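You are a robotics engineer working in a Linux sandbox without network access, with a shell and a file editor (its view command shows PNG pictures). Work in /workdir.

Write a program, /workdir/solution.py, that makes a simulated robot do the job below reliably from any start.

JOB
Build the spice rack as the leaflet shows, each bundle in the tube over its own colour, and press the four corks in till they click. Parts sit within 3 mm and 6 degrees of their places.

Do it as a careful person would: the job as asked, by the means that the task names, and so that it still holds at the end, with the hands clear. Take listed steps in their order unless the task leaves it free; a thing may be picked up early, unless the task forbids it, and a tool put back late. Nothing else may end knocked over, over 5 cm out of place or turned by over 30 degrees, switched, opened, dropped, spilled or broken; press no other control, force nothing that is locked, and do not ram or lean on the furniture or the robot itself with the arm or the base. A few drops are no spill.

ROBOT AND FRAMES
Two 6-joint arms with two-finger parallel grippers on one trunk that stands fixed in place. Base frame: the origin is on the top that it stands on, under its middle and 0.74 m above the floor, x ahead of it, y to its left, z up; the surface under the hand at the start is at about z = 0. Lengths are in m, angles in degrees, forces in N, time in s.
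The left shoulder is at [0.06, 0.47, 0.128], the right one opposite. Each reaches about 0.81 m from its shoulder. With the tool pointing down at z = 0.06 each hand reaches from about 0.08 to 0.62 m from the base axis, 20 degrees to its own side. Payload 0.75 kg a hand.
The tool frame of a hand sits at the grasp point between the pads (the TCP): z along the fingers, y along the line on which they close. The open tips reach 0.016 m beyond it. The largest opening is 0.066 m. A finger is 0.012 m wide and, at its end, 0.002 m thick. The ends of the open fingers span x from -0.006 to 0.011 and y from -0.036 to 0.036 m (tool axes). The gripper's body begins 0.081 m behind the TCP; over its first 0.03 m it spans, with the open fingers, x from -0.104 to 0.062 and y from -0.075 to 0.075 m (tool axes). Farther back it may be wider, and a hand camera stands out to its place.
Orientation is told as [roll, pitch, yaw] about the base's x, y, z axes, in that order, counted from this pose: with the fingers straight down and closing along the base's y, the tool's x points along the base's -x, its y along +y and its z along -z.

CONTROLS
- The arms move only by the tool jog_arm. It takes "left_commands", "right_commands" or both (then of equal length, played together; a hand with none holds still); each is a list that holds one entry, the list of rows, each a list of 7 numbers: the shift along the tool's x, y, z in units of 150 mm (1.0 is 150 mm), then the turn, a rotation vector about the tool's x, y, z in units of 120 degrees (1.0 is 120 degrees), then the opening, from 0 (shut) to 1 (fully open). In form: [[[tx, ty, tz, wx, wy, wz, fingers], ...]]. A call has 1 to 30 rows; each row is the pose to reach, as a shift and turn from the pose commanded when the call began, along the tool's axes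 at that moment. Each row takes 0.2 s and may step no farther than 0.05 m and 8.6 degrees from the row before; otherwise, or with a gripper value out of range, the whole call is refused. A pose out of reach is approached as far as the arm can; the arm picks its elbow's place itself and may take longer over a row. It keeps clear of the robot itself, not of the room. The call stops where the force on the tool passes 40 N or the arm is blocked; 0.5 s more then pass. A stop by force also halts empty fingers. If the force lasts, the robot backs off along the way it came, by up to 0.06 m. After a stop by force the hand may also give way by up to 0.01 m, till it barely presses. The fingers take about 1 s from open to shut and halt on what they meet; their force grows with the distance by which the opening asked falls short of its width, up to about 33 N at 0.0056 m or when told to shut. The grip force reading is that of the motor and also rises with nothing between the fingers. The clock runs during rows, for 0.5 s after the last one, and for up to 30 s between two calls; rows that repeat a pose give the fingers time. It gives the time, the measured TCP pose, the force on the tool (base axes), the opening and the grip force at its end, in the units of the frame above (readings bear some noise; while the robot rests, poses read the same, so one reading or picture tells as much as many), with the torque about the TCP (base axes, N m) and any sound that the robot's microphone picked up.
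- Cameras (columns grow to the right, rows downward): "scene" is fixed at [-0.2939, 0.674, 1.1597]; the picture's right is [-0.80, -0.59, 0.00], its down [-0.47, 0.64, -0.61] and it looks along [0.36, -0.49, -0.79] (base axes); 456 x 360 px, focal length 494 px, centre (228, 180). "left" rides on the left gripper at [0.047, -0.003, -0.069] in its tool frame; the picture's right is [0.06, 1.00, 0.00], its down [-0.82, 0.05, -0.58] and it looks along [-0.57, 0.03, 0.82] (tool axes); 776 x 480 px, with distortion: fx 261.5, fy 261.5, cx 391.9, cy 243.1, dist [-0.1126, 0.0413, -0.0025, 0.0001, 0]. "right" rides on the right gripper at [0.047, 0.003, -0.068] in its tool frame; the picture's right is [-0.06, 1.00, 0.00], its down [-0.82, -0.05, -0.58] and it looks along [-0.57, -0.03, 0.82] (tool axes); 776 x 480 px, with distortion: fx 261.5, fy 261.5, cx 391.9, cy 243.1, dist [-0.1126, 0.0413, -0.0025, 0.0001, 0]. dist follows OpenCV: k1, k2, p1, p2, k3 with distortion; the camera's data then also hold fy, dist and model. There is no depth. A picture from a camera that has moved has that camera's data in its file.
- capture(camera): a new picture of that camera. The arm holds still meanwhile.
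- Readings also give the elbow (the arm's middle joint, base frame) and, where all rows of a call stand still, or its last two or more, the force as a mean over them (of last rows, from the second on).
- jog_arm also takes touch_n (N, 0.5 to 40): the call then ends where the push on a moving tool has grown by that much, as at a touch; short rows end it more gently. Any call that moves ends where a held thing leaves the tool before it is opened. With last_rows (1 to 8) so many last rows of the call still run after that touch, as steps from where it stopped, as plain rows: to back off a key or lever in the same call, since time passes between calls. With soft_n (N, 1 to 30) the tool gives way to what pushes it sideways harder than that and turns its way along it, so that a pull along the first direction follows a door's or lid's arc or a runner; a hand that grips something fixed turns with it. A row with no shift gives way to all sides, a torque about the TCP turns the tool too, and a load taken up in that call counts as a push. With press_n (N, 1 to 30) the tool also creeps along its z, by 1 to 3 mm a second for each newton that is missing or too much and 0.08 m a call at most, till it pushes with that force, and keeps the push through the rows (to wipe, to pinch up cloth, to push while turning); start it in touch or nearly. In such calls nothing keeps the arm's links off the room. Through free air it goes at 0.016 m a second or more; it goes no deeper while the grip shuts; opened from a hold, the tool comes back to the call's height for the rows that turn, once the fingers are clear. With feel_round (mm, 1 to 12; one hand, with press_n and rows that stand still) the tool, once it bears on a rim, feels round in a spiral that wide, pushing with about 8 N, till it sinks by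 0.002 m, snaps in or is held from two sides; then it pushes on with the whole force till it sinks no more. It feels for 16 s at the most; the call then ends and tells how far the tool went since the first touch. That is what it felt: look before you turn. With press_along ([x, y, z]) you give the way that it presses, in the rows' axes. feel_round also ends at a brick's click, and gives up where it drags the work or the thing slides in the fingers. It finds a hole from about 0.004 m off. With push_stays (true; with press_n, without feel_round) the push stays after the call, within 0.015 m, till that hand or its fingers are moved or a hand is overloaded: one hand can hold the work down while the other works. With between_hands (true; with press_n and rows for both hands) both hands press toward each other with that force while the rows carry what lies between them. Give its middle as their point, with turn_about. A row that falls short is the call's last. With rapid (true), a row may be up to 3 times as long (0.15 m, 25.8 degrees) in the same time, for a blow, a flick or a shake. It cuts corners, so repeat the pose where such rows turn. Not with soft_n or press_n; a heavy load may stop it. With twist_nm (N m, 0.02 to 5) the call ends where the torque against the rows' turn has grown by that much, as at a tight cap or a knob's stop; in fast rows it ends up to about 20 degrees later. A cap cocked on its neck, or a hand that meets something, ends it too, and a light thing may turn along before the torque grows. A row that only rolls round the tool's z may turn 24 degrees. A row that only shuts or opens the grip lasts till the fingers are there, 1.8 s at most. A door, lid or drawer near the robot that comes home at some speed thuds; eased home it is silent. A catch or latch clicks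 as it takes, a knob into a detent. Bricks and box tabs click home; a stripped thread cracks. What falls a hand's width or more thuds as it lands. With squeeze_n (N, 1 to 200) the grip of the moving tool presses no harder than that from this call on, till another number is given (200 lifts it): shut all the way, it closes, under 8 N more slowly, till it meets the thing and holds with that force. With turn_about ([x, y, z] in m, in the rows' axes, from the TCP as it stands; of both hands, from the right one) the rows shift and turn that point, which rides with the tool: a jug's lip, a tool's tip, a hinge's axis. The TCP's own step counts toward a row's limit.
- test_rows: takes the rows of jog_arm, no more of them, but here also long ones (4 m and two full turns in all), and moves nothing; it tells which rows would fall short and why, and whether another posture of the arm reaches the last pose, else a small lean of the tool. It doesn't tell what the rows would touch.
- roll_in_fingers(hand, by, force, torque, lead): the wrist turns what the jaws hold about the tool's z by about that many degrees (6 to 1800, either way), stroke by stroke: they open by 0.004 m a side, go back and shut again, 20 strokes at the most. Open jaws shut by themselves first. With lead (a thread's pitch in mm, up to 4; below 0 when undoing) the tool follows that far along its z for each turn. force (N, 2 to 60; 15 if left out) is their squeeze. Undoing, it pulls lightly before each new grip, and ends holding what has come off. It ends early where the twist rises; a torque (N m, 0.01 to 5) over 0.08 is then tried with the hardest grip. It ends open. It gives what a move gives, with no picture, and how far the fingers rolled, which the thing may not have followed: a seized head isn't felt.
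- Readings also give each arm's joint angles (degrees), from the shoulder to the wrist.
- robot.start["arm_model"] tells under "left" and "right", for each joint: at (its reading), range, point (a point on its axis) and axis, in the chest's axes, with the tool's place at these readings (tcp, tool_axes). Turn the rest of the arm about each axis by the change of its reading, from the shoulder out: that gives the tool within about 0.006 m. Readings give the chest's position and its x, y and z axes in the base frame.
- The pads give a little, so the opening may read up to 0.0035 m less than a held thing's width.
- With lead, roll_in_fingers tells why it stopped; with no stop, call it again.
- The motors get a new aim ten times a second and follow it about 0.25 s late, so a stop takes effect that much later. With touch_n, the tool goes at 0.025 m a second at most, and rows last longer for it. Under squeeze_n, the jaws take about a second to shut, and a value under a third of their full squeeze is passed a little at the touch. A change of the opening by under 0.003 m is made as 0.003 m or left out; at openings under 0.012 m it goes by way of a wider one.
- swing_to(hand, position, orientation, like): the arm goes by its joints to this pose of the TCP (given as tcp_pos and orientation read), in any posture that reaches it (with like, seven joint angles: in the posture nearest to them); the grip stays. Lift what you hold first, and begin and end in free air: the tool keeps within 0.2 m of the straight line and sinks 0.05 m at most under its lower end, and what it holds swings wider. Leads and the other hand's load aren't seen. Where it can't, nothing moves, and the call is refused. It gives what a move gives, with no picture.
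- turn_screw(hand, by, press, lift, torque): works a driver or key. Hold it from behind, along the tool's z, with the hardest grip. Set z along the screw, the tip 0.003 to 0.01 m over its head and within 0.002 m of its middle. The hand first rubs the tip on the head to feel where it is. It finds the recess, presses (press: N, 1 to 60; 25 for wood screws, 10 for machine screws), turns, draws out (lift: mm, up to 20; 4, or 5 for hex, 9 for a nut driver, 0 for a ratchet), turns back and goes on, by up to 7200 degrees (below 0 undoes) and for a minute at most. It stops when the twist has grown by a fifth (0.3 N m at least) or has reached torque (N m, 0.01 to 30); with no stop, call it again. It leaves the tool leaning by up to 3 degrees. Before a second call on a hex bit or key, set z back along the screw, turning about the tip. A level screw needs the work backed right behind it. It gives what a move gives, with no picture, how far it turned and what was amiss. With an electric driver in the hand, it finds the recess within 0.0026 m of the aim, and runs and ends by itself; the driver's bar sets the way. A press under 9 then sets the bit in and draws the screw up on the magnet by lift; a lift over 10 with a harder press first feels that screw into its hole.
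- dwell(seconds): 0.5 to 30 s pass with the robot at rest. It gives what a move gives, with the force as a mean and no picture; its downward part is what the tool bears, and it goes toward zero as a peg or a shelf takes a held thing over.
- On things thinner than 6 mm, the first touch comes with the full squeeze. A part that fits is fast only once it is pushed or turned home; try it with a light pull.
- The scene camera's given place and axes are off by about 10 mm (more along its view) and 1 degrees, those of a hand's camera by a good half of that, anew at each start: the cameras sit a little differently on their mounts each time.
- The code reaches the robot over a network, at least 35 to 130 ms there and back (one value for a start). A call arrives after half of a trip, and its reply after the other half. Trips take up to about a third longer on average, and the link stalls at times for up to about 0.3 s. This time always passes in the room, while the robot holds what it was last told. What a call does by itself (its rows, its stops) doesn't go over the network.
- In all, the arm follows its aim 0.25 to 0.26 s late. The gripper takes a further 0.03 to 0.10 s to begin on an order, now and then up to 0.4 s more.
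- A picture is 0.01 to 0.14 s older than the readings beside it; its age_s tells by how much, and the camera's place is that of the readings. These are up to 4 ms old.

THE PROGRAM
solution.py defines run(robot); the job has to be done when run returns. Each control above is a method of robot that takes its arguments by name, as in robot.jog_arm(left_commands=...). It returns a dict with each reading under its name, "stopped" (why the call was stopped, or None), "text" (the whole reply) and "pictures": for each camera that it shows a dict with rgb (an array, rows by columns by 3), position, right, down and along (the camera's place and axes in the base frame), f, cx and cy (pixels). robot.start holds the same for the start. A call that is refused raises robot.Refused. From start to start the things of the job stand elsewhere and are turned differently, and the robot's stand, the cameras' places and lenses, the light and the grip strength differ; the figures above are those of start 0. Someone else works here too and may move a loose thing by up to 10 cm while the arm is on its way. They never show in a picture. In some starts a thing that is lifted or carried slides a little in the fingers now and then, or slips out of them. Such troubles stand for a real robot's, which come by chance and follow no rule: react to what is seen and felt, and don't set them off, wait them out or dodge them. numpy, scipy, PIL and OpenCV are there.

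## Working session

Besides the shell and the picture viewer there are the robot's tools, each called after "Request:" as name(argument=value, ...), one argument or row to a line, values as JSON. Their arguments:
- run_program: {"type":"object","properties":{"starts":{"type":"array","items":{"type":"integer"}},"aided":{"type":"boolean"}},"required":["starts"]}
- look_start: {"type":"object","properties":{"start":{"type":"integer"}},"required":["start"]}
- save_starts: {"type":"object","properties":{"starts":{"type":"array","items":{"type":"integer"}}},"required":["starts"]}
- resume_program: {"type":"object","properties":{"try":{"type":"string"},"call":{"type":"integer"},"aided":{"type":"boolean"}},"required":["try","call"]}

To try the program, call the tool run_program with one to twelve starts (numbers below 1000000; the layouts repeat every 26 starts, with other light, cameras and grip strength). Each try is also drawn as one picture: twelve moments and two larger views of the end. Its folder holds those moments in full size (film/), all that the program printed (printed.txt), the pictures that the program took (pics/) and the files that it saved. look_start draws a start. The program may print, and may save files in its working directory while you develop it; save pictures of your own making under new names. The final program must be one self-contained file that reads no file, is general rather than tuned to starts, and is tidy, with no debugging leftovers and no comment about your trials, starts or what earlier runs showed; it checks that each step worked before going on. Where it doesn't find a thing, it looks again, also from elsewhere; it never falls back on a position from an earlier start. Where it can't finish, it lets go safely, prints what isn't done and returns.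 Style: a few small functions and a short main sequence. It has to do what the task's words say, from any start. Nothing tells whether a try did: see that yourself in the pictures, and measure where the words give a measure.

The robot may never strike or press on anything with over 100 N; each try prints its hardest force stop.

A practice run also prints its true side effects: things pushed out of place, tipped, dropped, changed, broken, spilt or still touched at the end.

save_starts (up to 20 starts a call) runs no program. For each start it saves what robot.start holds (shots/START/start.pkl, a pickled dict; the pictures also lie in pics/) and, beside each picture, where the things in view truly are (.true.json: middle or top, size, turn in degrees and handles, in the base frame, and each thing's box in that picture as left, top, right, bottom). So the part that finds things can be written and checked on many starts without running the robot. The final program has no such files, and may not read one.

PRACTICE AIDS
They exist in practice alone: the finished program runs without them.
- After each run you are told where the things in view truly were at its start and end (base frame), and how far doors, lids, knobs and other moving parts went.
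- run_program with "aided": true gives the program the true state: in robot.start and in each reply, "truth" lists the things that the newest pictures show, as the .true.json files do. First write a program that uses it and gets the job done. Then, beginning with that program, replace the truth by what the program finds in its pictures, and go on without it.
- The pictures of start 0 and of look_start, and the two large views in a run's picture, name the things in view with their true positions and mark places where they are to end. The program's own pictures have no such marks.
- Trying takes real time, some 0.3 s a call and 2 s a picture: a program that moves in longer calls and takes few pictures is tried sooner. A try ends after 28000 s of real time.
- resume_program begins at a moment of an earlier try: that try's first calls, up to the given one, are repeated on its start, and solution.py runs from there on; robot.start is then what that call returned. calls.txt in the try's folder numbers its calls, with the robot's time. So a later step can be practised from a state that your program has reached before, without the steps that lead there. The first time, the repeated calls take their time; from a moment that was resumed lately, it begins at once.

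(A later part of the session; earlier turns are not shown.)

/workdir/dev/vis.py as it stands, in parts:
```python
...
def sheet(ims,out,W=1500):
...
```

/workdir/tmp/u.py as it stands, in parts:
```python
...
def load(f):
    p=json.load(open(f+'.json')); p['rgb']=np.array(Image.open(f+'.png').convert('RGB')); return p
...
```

Request:
run_program(
  starts=[1],
  aided=true,
)

```text
start 1: the program ran to its end; ended at 112 s after 109 calls; force stops 0; side effects: none; picture: runs/009_start1/film.png
truly, at the start (base frame, m): basalt foot middle [0.295, -0.025, 0.017], turned 73.0 degrees; rack post middle [0.248, 0.225, 0.011], turned 6.0 degrees; rack post middle [0.184, -0.369, 0.011], turned -99.0 degrees; rack rail middle [0.144, 0.151, 0.008], turned -81.0 degrees; spice tube middle [0.207, -0.291, 0.013], turned 88.0 degrees; spice tube middle [0.215, -0.24, 0.013], turned 90.0 degrees; spice tube middle [0.215, -0.2, 0.013], turned 90.0 degrees; spice tube middle [0.41, -0.282, 0.013], turned 87.0 degrees; vanilla bundle middle [0.205, -0.33, 0.008], turned 90.0 degrees; cinnamon bundle middle [0.383, -0.189, 0.008], turned 90.0 degrees; lemongrass bundle middle [0.385, -0.23, 0.008], turned 90.0 degrees; vetiver bundle middle [0.414, -0.355, 0.008], turned 61.0 degrees; tube cork middle [0.169, -0.129, 0.013], turned 134.0 degrees; tube cork middle [0.528, -0.322, 0.013], turned 121.0 degrees; tube cork middle [0.188, 0.324, 0.013], turned -144.0 degrees; tube cork middle [0.353, 0.173, 0.013], turned 1.0 degrees
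truly, at the end (base frame, m): basalt foot middle [0.361, 0.001, 0.017], turned 75.0 degrees; rack post middle [0.248, 0.225, 0.011], turned 6.0 degrees; rack post middle [0.184, -0.369, 0.011], turned -99.0 degrees; rack rail middle [0.144, 0.151, 0.008], turned -81.0 degrees; spice tube middle [0.207, -0.291, 0.013], turned 88.0 degrees; spice tube middle [0.215, -0.24, 0.013], turned 90.0 degrees; spice tube middle [0.215, -0.2, 0.013], turned 90.0 degrees; spice tube middle [0.41, -0.282, 0.013], turned 87.0 degrees; vanilla bundle middle [0.205, -0.33, 0.008], turned 90.0 degrees; cinnamon bundle middle [0.383, -0.189, 0.008], turned 90.0 degrees; lemongrass bundle middle [0.385, -0.23, 0.008], turned 90.0 degrees; vetiver bundle middle [0.414, -0.355, 0.008], turned 61.0 degrees; tube cork middle [0.169, -0.129, 0.013], turned 134.0 degrees; tube cork middle [0.188, 0.324, 0.013], turned -144.0 degrees; tube cork middle [0.353, 0.173, 0.013], turned 1.0 degrees; spice rack leaflet middle [0.573, -0.035, 0.133], turned -91.0 degrees
left 0 10 0.93 [1.6 8.1 2.9]
left -35 25 0.91 [-3.9 -0.2 -2.6]
left 35 25 0.14 [ 18.4 -17.8   9.7]
left 0 40 0.3 [14.7  8.2 25.3]
left -80 10 0.17 [ -1.4  18.6 -37.4]
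skip left -100 10
left -50 50 0.1 [ 22.2 -12.9  -2.9]
left -20 25 0.15 [-38.   -0.7  -2.7]
right 0 10 0.15 [35.3  3.2 25.7]
right -35 25 0.17 [  9.7 -12.9  31.9]
right 35 25 0.17 [-17.2   8.9  27.3]
right 0 40 0.14 [ 11.7 -14.7  26.2]
right -80 10 0.13 [18.4  3.4 22.1]
right -100 10 0.14 [-33.9  -2.4  20.1]
right -50 50 0.1 [ 10.4 -18.3  25.3]
right -20 25 0.09 [22.2 -7.9 -4.8]
[[ 0.1  0.  -0.4 -0.4  0.3 -0.1]
 [-0.1 -0.   0.2  0.2  0.1  0.1]]
[ 0.29 -0.03  0.  ] [(array([-0.  ,  0.09, -0.18, -1.15,  0.07, -1.37]), array([-1.44,  2.96,  6.9 ])), (array([ 0., -0.,  0., -0.,  0., -0.]), array([-0., -0.,  0.]))]
solution.py:25: UserWarning: Gimbal lock detected. Setting third angle to zero since it is not possible to uniquely determine all angles.
  if go(R,tool(c,az*DEG,tilt*DEG)@pose(rot(Z*roll*DEG))): snap(L,'grip')
it found no way there; nothing moved
it found no way there; nothing moved
```

```bash
cd /workdir/tmp; cat ../runs/009_start1/printed.txt | cut -c1-200; python3 - <<'E'
import pickle,sys; sys.path.insert(0,'../dev')
from vis import *
st,F,cal,L=pickle.load(open('../runs/009_start1/log.pkl','rb'))
print([l['tag'] for l in L])
sheet([cv2.resize(np.clip(l['pic']['rgb'][::-1,::-1]*1.5,0,255).astype(np.uint8),None,fx=.64,fy=.64,interpolation=cv2.INTER_AREA) for l in L if l['tag'] in('grip','leaf')],'m.png')
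E
```

```text
left 0 10 0.93 [1.6 8.1 2.9]
left -35 25 0.91 [-3.9 -0.2 -2.6]
left 35 25 0.14 [ 18.4 -17.8   9.7]
left 0 40 0.3 [14.7  8.2 25.3]
left -80 10 0.17 [ -1.4  18.6 -37.4]
skip left -100 10
left -50 50 0.1 [ 22.2 -12.9  -2.9]
left -20 25 0.15 [-38.   -0.7  -2.7]
right 0 10 0.15 [35.3  3.2 25.7]
right -35 25 0.17 [  9.7 -12.9  31.9]
right 35 25 0.17 [-17.2   8.9  27.3]
right 0 40 0.14 [ 11.7 -14.7  26.2]
right -80 10 0.13 [18.4  3.4 22.1]
right -100 10 0.14 [-33.9  -2.4  20.1]
right -50 50 0.1 [ 10.4 -18.3  25.3]
right -20 25 0.09 [22.2 -7.9 -4.8]
[[ 0.1  0.  -0.4 -0.4  0.3 -0.1]
 [-0.1 -0.   0.2  0.2  0.1  0.1]]
[ 0.29 -0.03  0.  ] [(array([-0.  ,  0.09, -0.18, -1.15,  0.07, -1.37]), array([-1.44,  2.96,  6.9 ])), (array([ 0., -0.,  0., -0.,  0., -0.]), array([-0., -0.,  0.]))]
solution.py:25: UserWarning: Gimbal lock detected. Setting third angle to zero since it is not possible to uniquely determine all angles.
  if go(R,tool(c,az*DEG,tilt*DEG)@pose(rot(Z*roll*DEG))): snap(L,'grip')
it found no way there; nothing moved
it found no way there; nothing moved
['bg', 'grip', 'grip', 'grip', 'grip', 'grip', 'grip', 'grip', 'grip', 'own', 'own', 'own', 'own', 'own', 'own', 'own', 'own', 'leaf', 'leaf', 'post', 'post', 'post', 'post', 'post', 'post', 'cork', 'right', 'right', 'right', 'right', 'right', 'right', 'right']
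```

View /workdir/tmp/m.png

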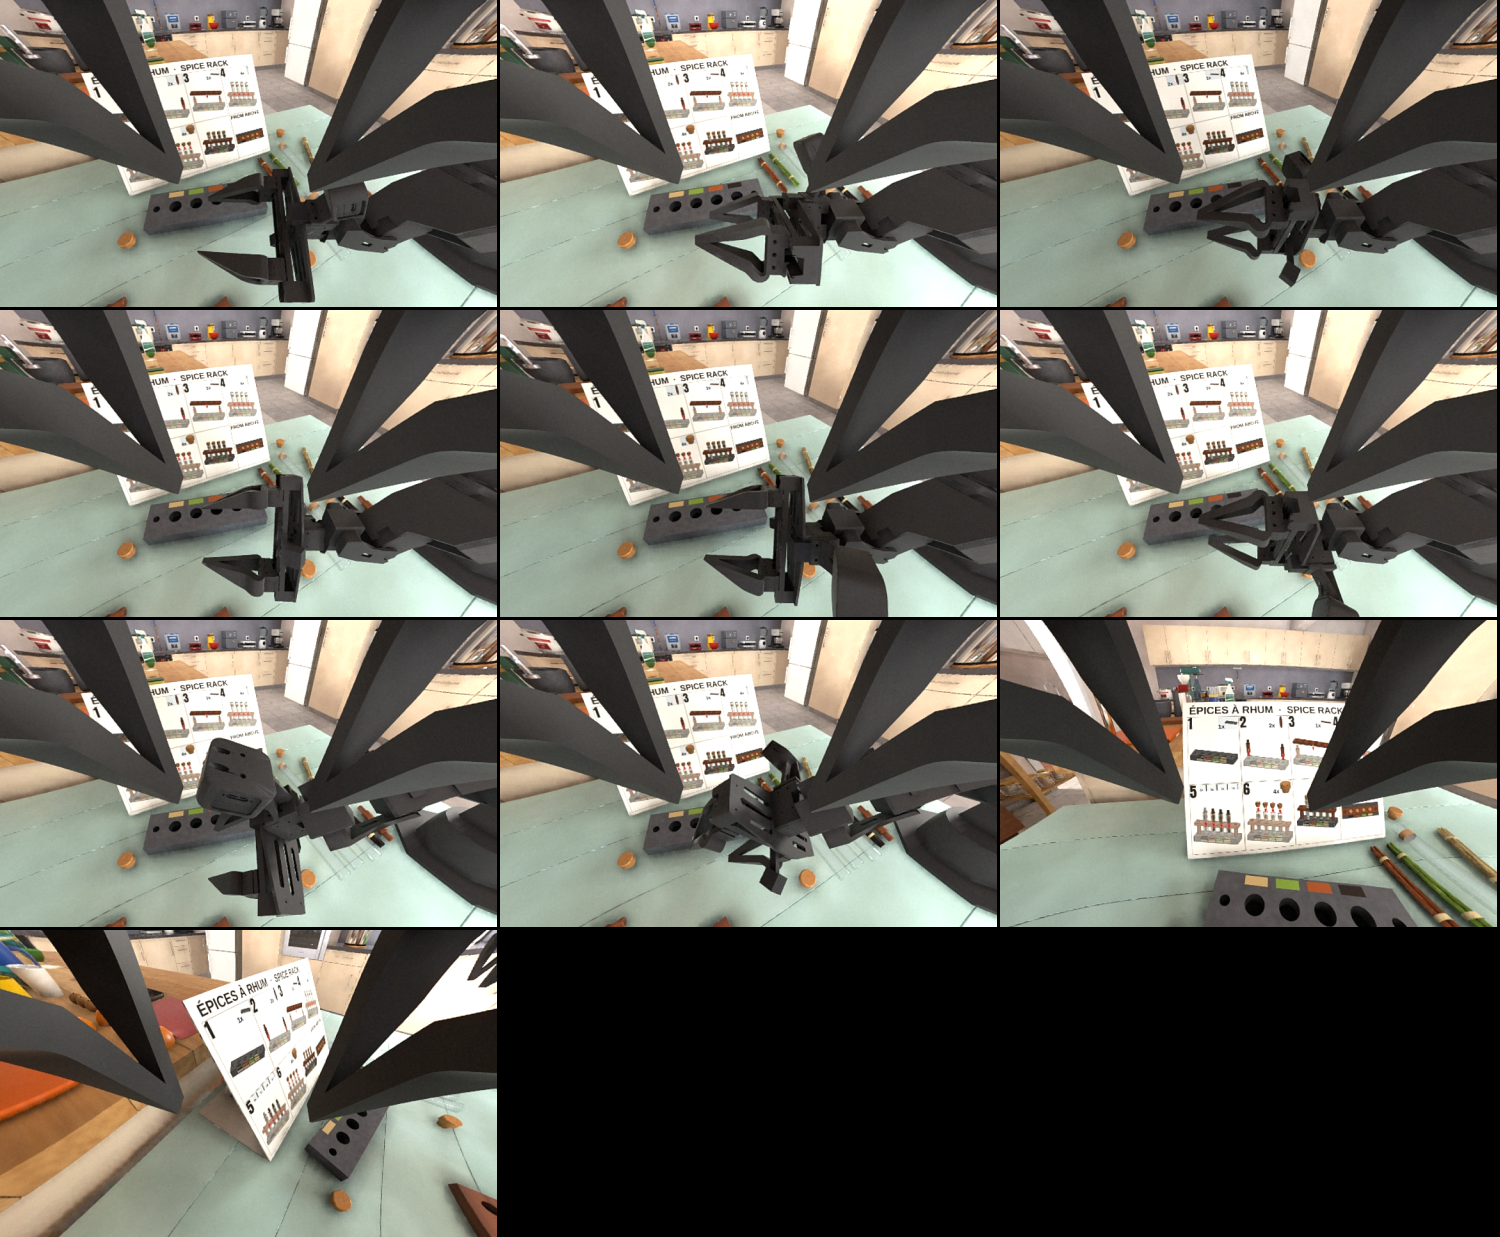

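```bash
cd /workdir; ls; ls dev tmp runs; cat dev/kin.py; cat dev/vis.py; cat dev/cal.py; cat solution.py
```

```text
dev
pics
runs
shots
solution.py
start0
tmp
dev:
__pycache__
cal.py
kin.py
vis.py

runs:
002_start1
004_start0
005_start3
005_start7
006_start3
006_start7
007_start3
008_start3
009_start1

tmp:
006_start3.pkl
006_start7.pkl
cal.py
cal2.py
cal3.py
cal4.py
fr.py
fr2.py
fr3.py
fr4.py
lay.py
left0.png
left1.png
m.png
m2.png
meas1.py
mont.py
right0.png
right1.png
s0.png
s1.png
u.py
import numpy as np, cv2
from scipy.spatial.transform import Rotation as Rot
X,Y,Z=np.eye(3); DEG=np.pi/180
R0=np.diag([-1.,1,-1])
def rot(v): return cv2.Rodrigues(np.array(v,float))[0]
def rotvec(R): return Rot.from_matrix(R[:3,:3]).as_rotvec()
def pose(R=np.eye(3),p=(0,0,0)):
    M=np.eye(4); M[:3,:3]=R; M[:3,3]=p; return M
inv=np.linalg.inv
def unit(v): return np.asarray(v,float)/np.linalg.norm(v)
LIM=np.array([[-175,175],[-104,70],[2,178],[-175,175],[-105,126],[-175,175]])*DEG
class Arm:
    def __init__(s,robot,side,start=None):
        s.robot,s.side=robot,side; st=start or robot.start
        m=st['arm_model'][side]; P=np.array(m['point'])
        s.sign=np.array([1,1,1,1,1,1.]) if side=='right' else np.array([-1,1,1,-1,1,-1.])
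        s.sh=P[1]+st['chest position']
        s.l1,s.l2,s.l3=[np.linalg.norm(v) for v in (P[3]-P[1],P[5]-P[3],m['tcp']-P[5])]
        s.bend=np.arccos((P[3]-P[1])[2]/s.l1)*np.sign((P[3]-P[1])@(P[5]-P[1])*1)-m['at'][1]*DEG
        s.bend=np.arctan2(.06,.3)
        s.note(st); s.cmd=s.tcp.copy(); s.open=1
    def note(s,r):
        s.r=r; s.tcp=pose(Rot.from_euler('xyz',r[s.side+'_orientation'],degrees=True).as_matrix()@R0,r[s.side+'_tcp_pos'])
        s.q=np.delete(r[s.side+'_joint angles'],2)*s.sign*DEG; return r
    def fk(s,q):
        A=rot(Z*q[0]); F=A@rot(Y*(q[1]+q[2])); R=F@rot(Z*q[3])@rot(Y*q[4])@rot(Z*q[5])
        return pose(R,s.sh+A@rot(Y*(q[1]+s.bend))@Z*s.l1+F@Z*s.l2+R@Z*s.l3)
    def ik(s,M,near=None,margin=0):
        w=M[:3,3]-M[:3,2]*s.l3-s.sh; d=np.linalg.norm(w); c=(d*d-s.l1**2-s.l2**2)/(2*s.l1*s.l2)
        if abs(c)>1: return None
        k=np.arccos(c); a=np.arctan2(w[1],w[0]); u=np.arccos(w[2]/d)-np.arctan2(s.l2*np.sin(k),s.l1+s.l2*c)
        W=(rot(Z*a)@rot(Y*(u+k))).T@M[:3,:3]; out=[]
        for g in (1,-1):
            q=np.array([a,u-s.bend,k+s.bend,np.arctan2(g*W[1,2],g*W[0,2]),g*np.arccos(np.clip(W[2,2],-1,1)),np.arctan2(g*W[2,1],-g*W[2,0])])
            if (q>LIM[:,0]+margin).all() and (q<LIM[:,1]-margin).all(): out.append(q)
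        near=s.q if near is None else near
        return min(out,key=lambda q:abs(q-near).sum(),default=None)
    def swing(s,M,q=None):
        q=s.ik(M) if q is None else q
        o=Rot.from_matrix(M[:3,:3]@R0).as_euler('xyz',degrees=True).tolist()
        s.note(s.robot.swing_to(hand=s.side,position=M[:3,3].tolist(),orientation=o,like=np.insert(q*s.sign/DEG,2,0).tolist())); s.cmd=M.copy()
    def rows(s,Ms,**kw):
        rows=[]
        for M in Ms:
            D=inv(s.cmd)@M; rows.append([*(D[:3,3]/.15),*(rotvec(D)/(120*DEG)),s.open])
        r=s.note(s.robot.jog_arm(**{s.side+'_commands':[np.array(rows).tolist()]},**kw)); s.cmd=Ms[-1].copy(); return r
    def snap(s): return {**s.r,**s.robot.capture(camera=s.side)}
def tool(p,az,tilt,flip=False):
    """fingers lean out along az; flip: camera on the outer side"""
    return pose(rot(Z*az)@rot(-Y*tilt)@R0@rot(Z*np.pi*flip),p)
from kin import *
MM=1e-3
def disc(r,z,x=0,n=24):
    a=np.arange(n)*2*np.pi/n; r=r*(1+3.3/n**2)
    return np.c_[x+r*np.cos(a),r*np.sin(a),np.full(n,z)]*MM
def rod(r,z0,z1,x=0,r1=None): return np.vstack([disc(r,z0,x),disc(r1 or r,z1,x)])
def box(xs,ys,zs): return np.array([[x,y,z] for x in xs for y in ys for z in zs])*MM
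DARK,WARM,ANY=np.array([-.58,-.58,-.58]),np.array([1.4,-1.4,0]),None
SOCK=(-69,-23,23,69)
FOOT=[(DARK,[disc(13.4,33,x) for x in SOCK]+[disc(7.2,33,x) for x in(-110,110)]),
      (ANY,[box((x-17,x+17),(-39,-25),(33,)) for x in SOCK]),
      (ANY,[box((-130,130),(-42,42),(3,33))])]
RAIL=[(DARK,[disc(13.7,15,x) for x in SOCK]+[disc(7.5,15,x) for x in(-110,110)]),(WARM,[box((-130,130),(-23,23),(0,15))])]
def move(M,P): return P@M[:3,:3].T+M[:3,3]
class View:
    def __init__(s,pic,C=None):
        s.rgb=cv2.GaussianBlur(pic['rgb'].astype(np.float32),(0,0),.7)
        u,_,v=np.linalg.svd(np.c_[pic['right'],pic['down'],pic['along']])
        s.C=pose(u@v,pic['position']) if C is None else C
        s.f=np.array([pic['f'],pic['fy']]); s.c=np.array([pic['cx'],pic['cy']]); s.k=pic['dist']
        s.hidden=np.zeros(s.rgb.shape[:2],np.uint8)
    def pixel(s,P):
        P=(P-s.C[:3,3])@s.C[:3,:3]; n=P[...,:2]/np.maximum(P[...,2:],1e-3); x,y=n[...,0],n[...,1]
        k1,k2,p1,p2,k3=s.k; r=np.minimum(x*x+y*y,4); g=1+r*(k1+r*(k2+r*k3))
        return np.stack([x*g+2*p1*x*y+p2*(r+2*x*x),y*g+p1*(r+2*y*y)+2*p2*x*y],-1)*s.f+s.c
    def sample(s,uv,img=None):
        uv=uv.astype(np.float32)
        return cv2.remap(s.rgb if img is None else img,uv[...,0],uv[...,1],cv2.INTER_LINEAR,borderMode=cv2.BORDER_REPLICATE)
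    def free(s,mask,uv):
        return cv2.remap(mask,*uv.astype(np.float32).T[:,None],cv2.INTER_NEAREST,borderValue=1)[0]==0
    def contour(s,P):
        Q=(P-s.C[:3,3])@s.C[:3,:3]; ok=Q[:,2]>.012; P,Q=P[ok],Q[ok]
        if len(P)<3: return np.zeros((0,3)),np.zeros((0,2)),np.zeros((0,2))
        n=Q[:,:2]/Q[:,2:]; i=cv2.convexHull(n.astype(np.float32),returnPoints=False)[:,0]; i=np.r_[i,i[0]]
        L=np.r_[0,np.cumsum(np.linalg.norm(np.diff(n[i],axis=0),axis=1))]
        t=np.linspace(0,L[-1],int(np.clip(L[-1]*s.f[0]/2.5,8,500)),endpoint=False)+1e-6
        k=np.clip(np.searchsorted(L,t)-1,0,len(i)-2); a=((t-L[k])/(L[k+1]-L[k]+1e-12))[:,None]
        w0,w1=(1-a)/Q[i[k],2:],a/Q[i[k+1],2:]
        S=(P[i[k]]*w0+P[i[k+1]]*w1)/(w0+w1); uv=s.pixel(S); d=s.pixel(S+1e-3*(P[i[k+1]]-P[i[k]]))-uv
        return S,uv,np.c_[d[:,1],-d[:,0]]/(np.linalg.norm(d,axis=1)[:,None]+1e-12)
    def outline(s,model,M):
        cover=s.hidden.copy(); out=[]
        for kind,pieces in model:
            cs=[s.contour(move(M,P)) for P in pieces]; cs=[c for c in cs if len(c[0])]; before=cover.copy()
            for S,uv,n in cs: cv2.fillPoly(cover,[np.clip(uv*8,-1e5,1e5).astype(np.int32)],1,shift=3)
            for S,uv,n in cs:
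                ok=s.free(cover,uv+2*n)&s.free(before,uv-2*n)
                if ok.sum()>2: out.append((kind,S[ok],uv[ok],n[ok]))
        return out
    def response(s,kind,uv,n,span):
        t=np.arange(-span-1,span+1.01,.5); V=s.sample(uv[:,None]+t[None,:,None]*n[:,None]); G=V[:,:-4]-V[:,4:]
        return t[2:-2],(np.linalg.norm(G,axis=2) if kind is None else G@kind)
    def edges(s,model,M,span):
        out=[]
        for kind,S,uv,n in s.outline(model,M):
            t,g=s.response(kind,uv,n,span); k=np.clip((g*np.exp(-.5*(t/span)**2)).argmax(1),1,len(t)-2); i=np.arange(len(k))
            a,b,c=g[i,k-1],g[i,k],g[i,k+1]; d=t[k]+.25*np.clip((a-c)/np.minimum(a-2*b+c,-1e-6),-2,2)
            out.append(np.c_[S,n,d,np.clip(b/12-.3,0,1)])
        return np.vstack(out) if out else np.zeros((0,7))
    def slide(s,model,M,span):
        """shift M across the view to where its outline matches best"""
        gx,gy=[cv2.Sobel(s.rgb,-1,*d)/4 for d in((1,0),(0,1))]; G=np.mgrid[-span:span+1:1.5,-span:span+1:1.5].reshape(2,-1).T; score=0
        ol=s.outline(model,M)
        if not ol: return M
        for kind,S,uv,n in ol:
            q=uv[::2,None]+G; n=n[::2]; g=-(s.sample(q,gx)*n[:,:1,None]+s.sample(q,gy)*n[:,1:,None])
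            score=score+np.tanh(np.maximum(np.linalg.norm(g,axis=2) if kind is None else g@kind,0)/15).sum(0)
        S=np.vstack([o[1] for o in ol]).mean(0); d=G[score.argmax()]
        e=unit(S-s.C[:3,3]); J=(s.pixel(S+1e-4*np.eye(3))-s.pixel(S)).T/1e-4
        return pose(p=np.linalg.solve(np.vstack([J,e]),[*d,0]))@M
def fit(views,model,M,sigma,spans=(6,4,3,2,2),prior=None):
    """pose that puts the model's outline on the pictures' edges; sigma: prior spread (shift in world axes, turn in world axes)"""
    prior=M if prior is None else prior; W=np.diag(1/np.array(sigma,float)**2)
    for span in spans:
        J,d,w=[],[],[]
        for v in views:
            E=v.edges(model,M,span); S,n=E[:,:3],E[:,3:5]
            g=((v.pixel(S[:,None]+1e-5*np.eye(3))-v.pixel(S)[:,None])*n[:,None]).sum(2)/1e-5
            J.append(np.c_[g,np.cross(S-M[:3,3],g)]); d.append(E[:,5]); w.append(E[:,6])
        J,d,w=np.vstack(J),np.concatenate(d),np.concatenate(w)
        x0=np.r_[prior[:3,3]-M[:3,3],rotvec(prior[:3,:3]@M[:3,:3].T)]; x=np.zeros(6)
        for c in np.geomspace(span,max(span/5,.4),6):
            u=w/(1+((d-J@x)/c)**2)**2; H=J.T@(J*u[:,None])+W
            x=np.linalg.solve(H,J.T@(u*d)+W@x0)
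        M=pose(rot(x[3:])@M[:3,:3],M[:3,3]+x[:3])
    return M,(w*(abs(d-J@x)<.8)).sum()/max(len(d),30),inv(H)
def show(v,model,M,s=3,pad=25,gain=1.8,box=None):
    uv=np.vstack([o[2] for o in v.outline(model,M)]+[v.pixel(M[None,:3,3])]); h,w=v.rgb.shape[:2]
    x0,y0=np.maximum(uv.min(0)-pad,0).astype(int); x1,y1=np.minimum(uv.max(0)+pad,(w,h)).astype(int)
    if box: x0,y0,x1,y1=box
    im=cv2.resize(np.clip(v.rgb[y0:y1,x0:x1]*gain,0,255).astype(np.uint8),None,fx=s,fy=s,interpolation=cv2.INTER_CUBIC)
    for a,b in uv: cv2.circle(im,(int((a-x0+.5)*s),int((b-y0+.5)*s)),0 if s<3 else 1,(0,255,255),-1)
    return im
def sheet(ims,out,W=1500):
    from PIL import Image
    x=y=hh=0; pl=[]
    for im in ims:
        if x+im.shape[1]>W and x: x=0; y+=hh+3; hh=0
        pl.append((x,y,im)); x+=im.shape[1]+3; hh=max(hh,im.shape[0])
    S=Image.new('RGB',(W,y+hh))
    for x,y,im in pl: S.paste(Image.fromarray(im),(x,y))
    S.save(out)
from vis import *
from scipy.optimize import least_squares
def twist(x): return pose(rot(x[3:6]),x[:3])
def flat(x,y,yaw,z=0): return pose(rot(Z*yaw),[x,y,z])
def mount(a,st):
    return inv(a.tcp)@View(st['pictures'][a.side]).C
def solve(A,obs,F):
    """obs: (side,q,camera-from-foot,cov in world,view pose)"""
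    def res(x):
        F=flat(*x[:3]); r=[x[3:]/np.tile([.02,.02,.02,.06,.06,.06,.006,.006,.006,.01,.01,.01],2)]
        for h,q,M,cov,C in obs:
            a=A[h]; y=x[3:15] if h=='left' else x[15:]
            N=C@inv(a.fk(q+y[:6])@a.H0@twist(y[6:]))@F
            e=np.r_[(N-M)[:3,3],rotvec(N@inv(M))]
            r.append(np.linalg.solve(np.linalg.cholesky(4*cov+np.diag([2e-4]*3+[1e-3]*3)**2),e))
        return np.concatenate(r)
    s=least_squares(res,np.r_[F[:2,3],np.arctan2(F[1,0],F[0,0]),np.zeros(24)],x_scale=1e-3,loss='soft_l1',f_scale=2); x=s.x
    for h,y in (('left',x[3:15]),('right',x[15:])): A[h].off=y[:6]; A[h].H=A[h].H0@twist(y[6:])
    return flat(*x[:3]),s.fun[24:].reshape(-1,6)
def darkmask(v):
    v.hidden=cv2.dilate(cv2.morphologyEx((v.rgb.max(2)<52).astype(np.uint8),cv2.MORPH_OPEN,np.ones((9,9))),np.ones((9,9))); v.hidden[:185]=0; return v
def calibrate(robot,A,F,log):
    obs=[]
    for h,a in A.items():
        a.H0=a.H=mount(a,robot.start); a.off=np.zeros(6)
    for h,a in A.items(): a.swing(tool([.25,a.sh[1]*.8,.25],0,0))
    for h,a in A.items():
        c=F[:3,3]; az0=np.arctan2(*(c-a.sh)[1::-1]); s=np.sign(az0)
        for daz,tilt,flip,dist in [(0,10,0,.24),(-35,25,0,.18),(35,25,0,.18),(0,40,0,.18),(-80,10,0,.2),(-100,10,1,.22),(-50,50,1,.18),(-20,25,1,.2)]:
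            M=tool([0,0,0],az0+s*daz*DEG,tilt*DEG,flip); d=M[:3,:3]@rot(-Y*14*DEG)@Z
            M[:3,3]=c+[0,0,.033]-d*dist-M[:3,:3]@[.047,0,-.069]
            q=a.ik(M,np.zeros(6),.1)
            if q is None or M[2,3]<.09 or M[0,3]>.42: print('skip',h,daz,tilt); continue
            try: a.swing(M,q)
            except robot.Refused as e: print(e); continue
            q=a.ik(a.tcp); r=a.snap(); v=darkmask(View(r['pictures'][h],a.fk(q+a.off)@a.H))
            M,sc,cov=max((fit([v],FOOT,v.slide(FOOT,pose(p=unit(F[:3,3]-v.C[:3,3])*k)@F,36),[.02]*3+[.07]*3,(10,8,6,4,3,2,2)) for k in(-.015,0,.015)),key=lambda t:t[1])
            print(h,daz,tilt,round(sc,2),np.round((M-F)[:3,3]*1000,1))
            if sc>.7: obs.append((h,q,M,cov,v.C)); F,res=solve(A,obs,F)
        a.swing(tool([.25,a.sh[1]*.8,.25],0,0))
    print(np.round(res,1)); print(F[:3,3],[(a.off/DEG,(inv(a.H0)@a.H)[:3,3]*1000) for a in A.values()])
    return F
import sys,pickle; sys.path.insert(0,'/workdir/dev')
from cal import *
np.set_printoptions(precision=2,suppress=True,linewidth=170)
def run(robot):
    LOG=[]; A={h:Arm(robot,h) for h in ('left','right')}; L,R=A.values()
    f=[t for t in robot.start['truth'] if 'foot' in t['name']][0]
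    F=calibrate(robot,A,flat(*f['centre'][:2],f['yaw']*DEG),LOG)
    def true(a): return a.fk(a.ik(a.tcp)+a.off)
    def snap(a,tag):
        r=a.snap(); LOG.append(dict(tag=tag,side=a.side,pic=r['pictures'][a.side],C=true(a)@a.H,T={h:true(b) for h,b in A.items()},w={h:b.r[h+'_width'] for h,b in A.items()},truth=r['truth']))
    def go(a,M):
        q=a.ik(M,np.zeros(6))
        if q is None: print('no ik',M[:3,3]); return False
        try: a.swing(a.fk(q-a.off),q-a.off)
        except robot.Refused as e: print(e); return False
        return True
    def look(a,c,az,tilt,dist,tag,flip=0,off=14):
        M=tool([0,0,0],az*DEG,tilt*DEG,flip); d=M[:3,:3]@rot(-Y*off*DEG)@Z
        M[:3,3]=np.array(c)-d*dist-M[:3,:3]@[.047,0,-.069]
        if go(a,M): snap(a,tag)
    # gripper shape
    c=np.array([.25,.0,.16])
    for k,(az,tilt,roll) in enumerate([(60,90,0),(60,90,45),(60,90,90),(60,90,135),(60,90,-45),(60,90,-90),(60,50,0),(60,50,90)]):
        if k==0: look(L,c+[-.02,-.035,0],-30,15,.24,'bg')
        if go(R,tool(c,az*DEG,tilt*DEG)@pose(rot(Z*roll*DEG))): snap(L,'grip')
    go(R,tool([.25,-.38,.25],0,0))
    for w in (1,.7,.4,.2):
        for a in(L,R):
            a.open=w; a.rows([a.cmd]); snap(a,'own')
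    for a in(L,R): a.open=1; a.rows([a.cmd])
    look(L,[.55,.05,.1],-10,30,.36,'leaf',off=25); look(L,[.55,.15,.1],-60,10,.3,'leaf',off=25); go(L,tool([.25,.38,.25],0,0))
    for t in robot.start['truth']:
        c=np.array(t['centre']); a=L if c[1]>.05 else R
        if 'post' in t['name']:
            for az,tilt in((0,0),(80,0),(-70 if a is L else 40,20)): look(a,c,az,tilt,.15,'post')
            go(a,tool([.25,a.sh[1]*.8,.25],0,0))
        if 'cork' in t['name'] and c[1]>.2:
            for az,tilt in((0,0),(-20,30),(-70,30)): look(a,c,az,tilt,.125,'cork',off=25)
    go(L,tool([.25,.38,.25],0,0))
    for c,az in(([.27,-.2,0],90),([.27,-.26,0],90),([.27,-.24,0],0),([.33,-.2,0],40),([.42,-.18,0],90),([.42,-.27,0],90),([.42,-.24,0],20)): look(R,c,az,0,.17,'right')
    pickle.dump((robot.start,F,{h:(a.off,a.H,a.H0) for h,a in A.items()},LOG),open('log.pkl','wb'))
```

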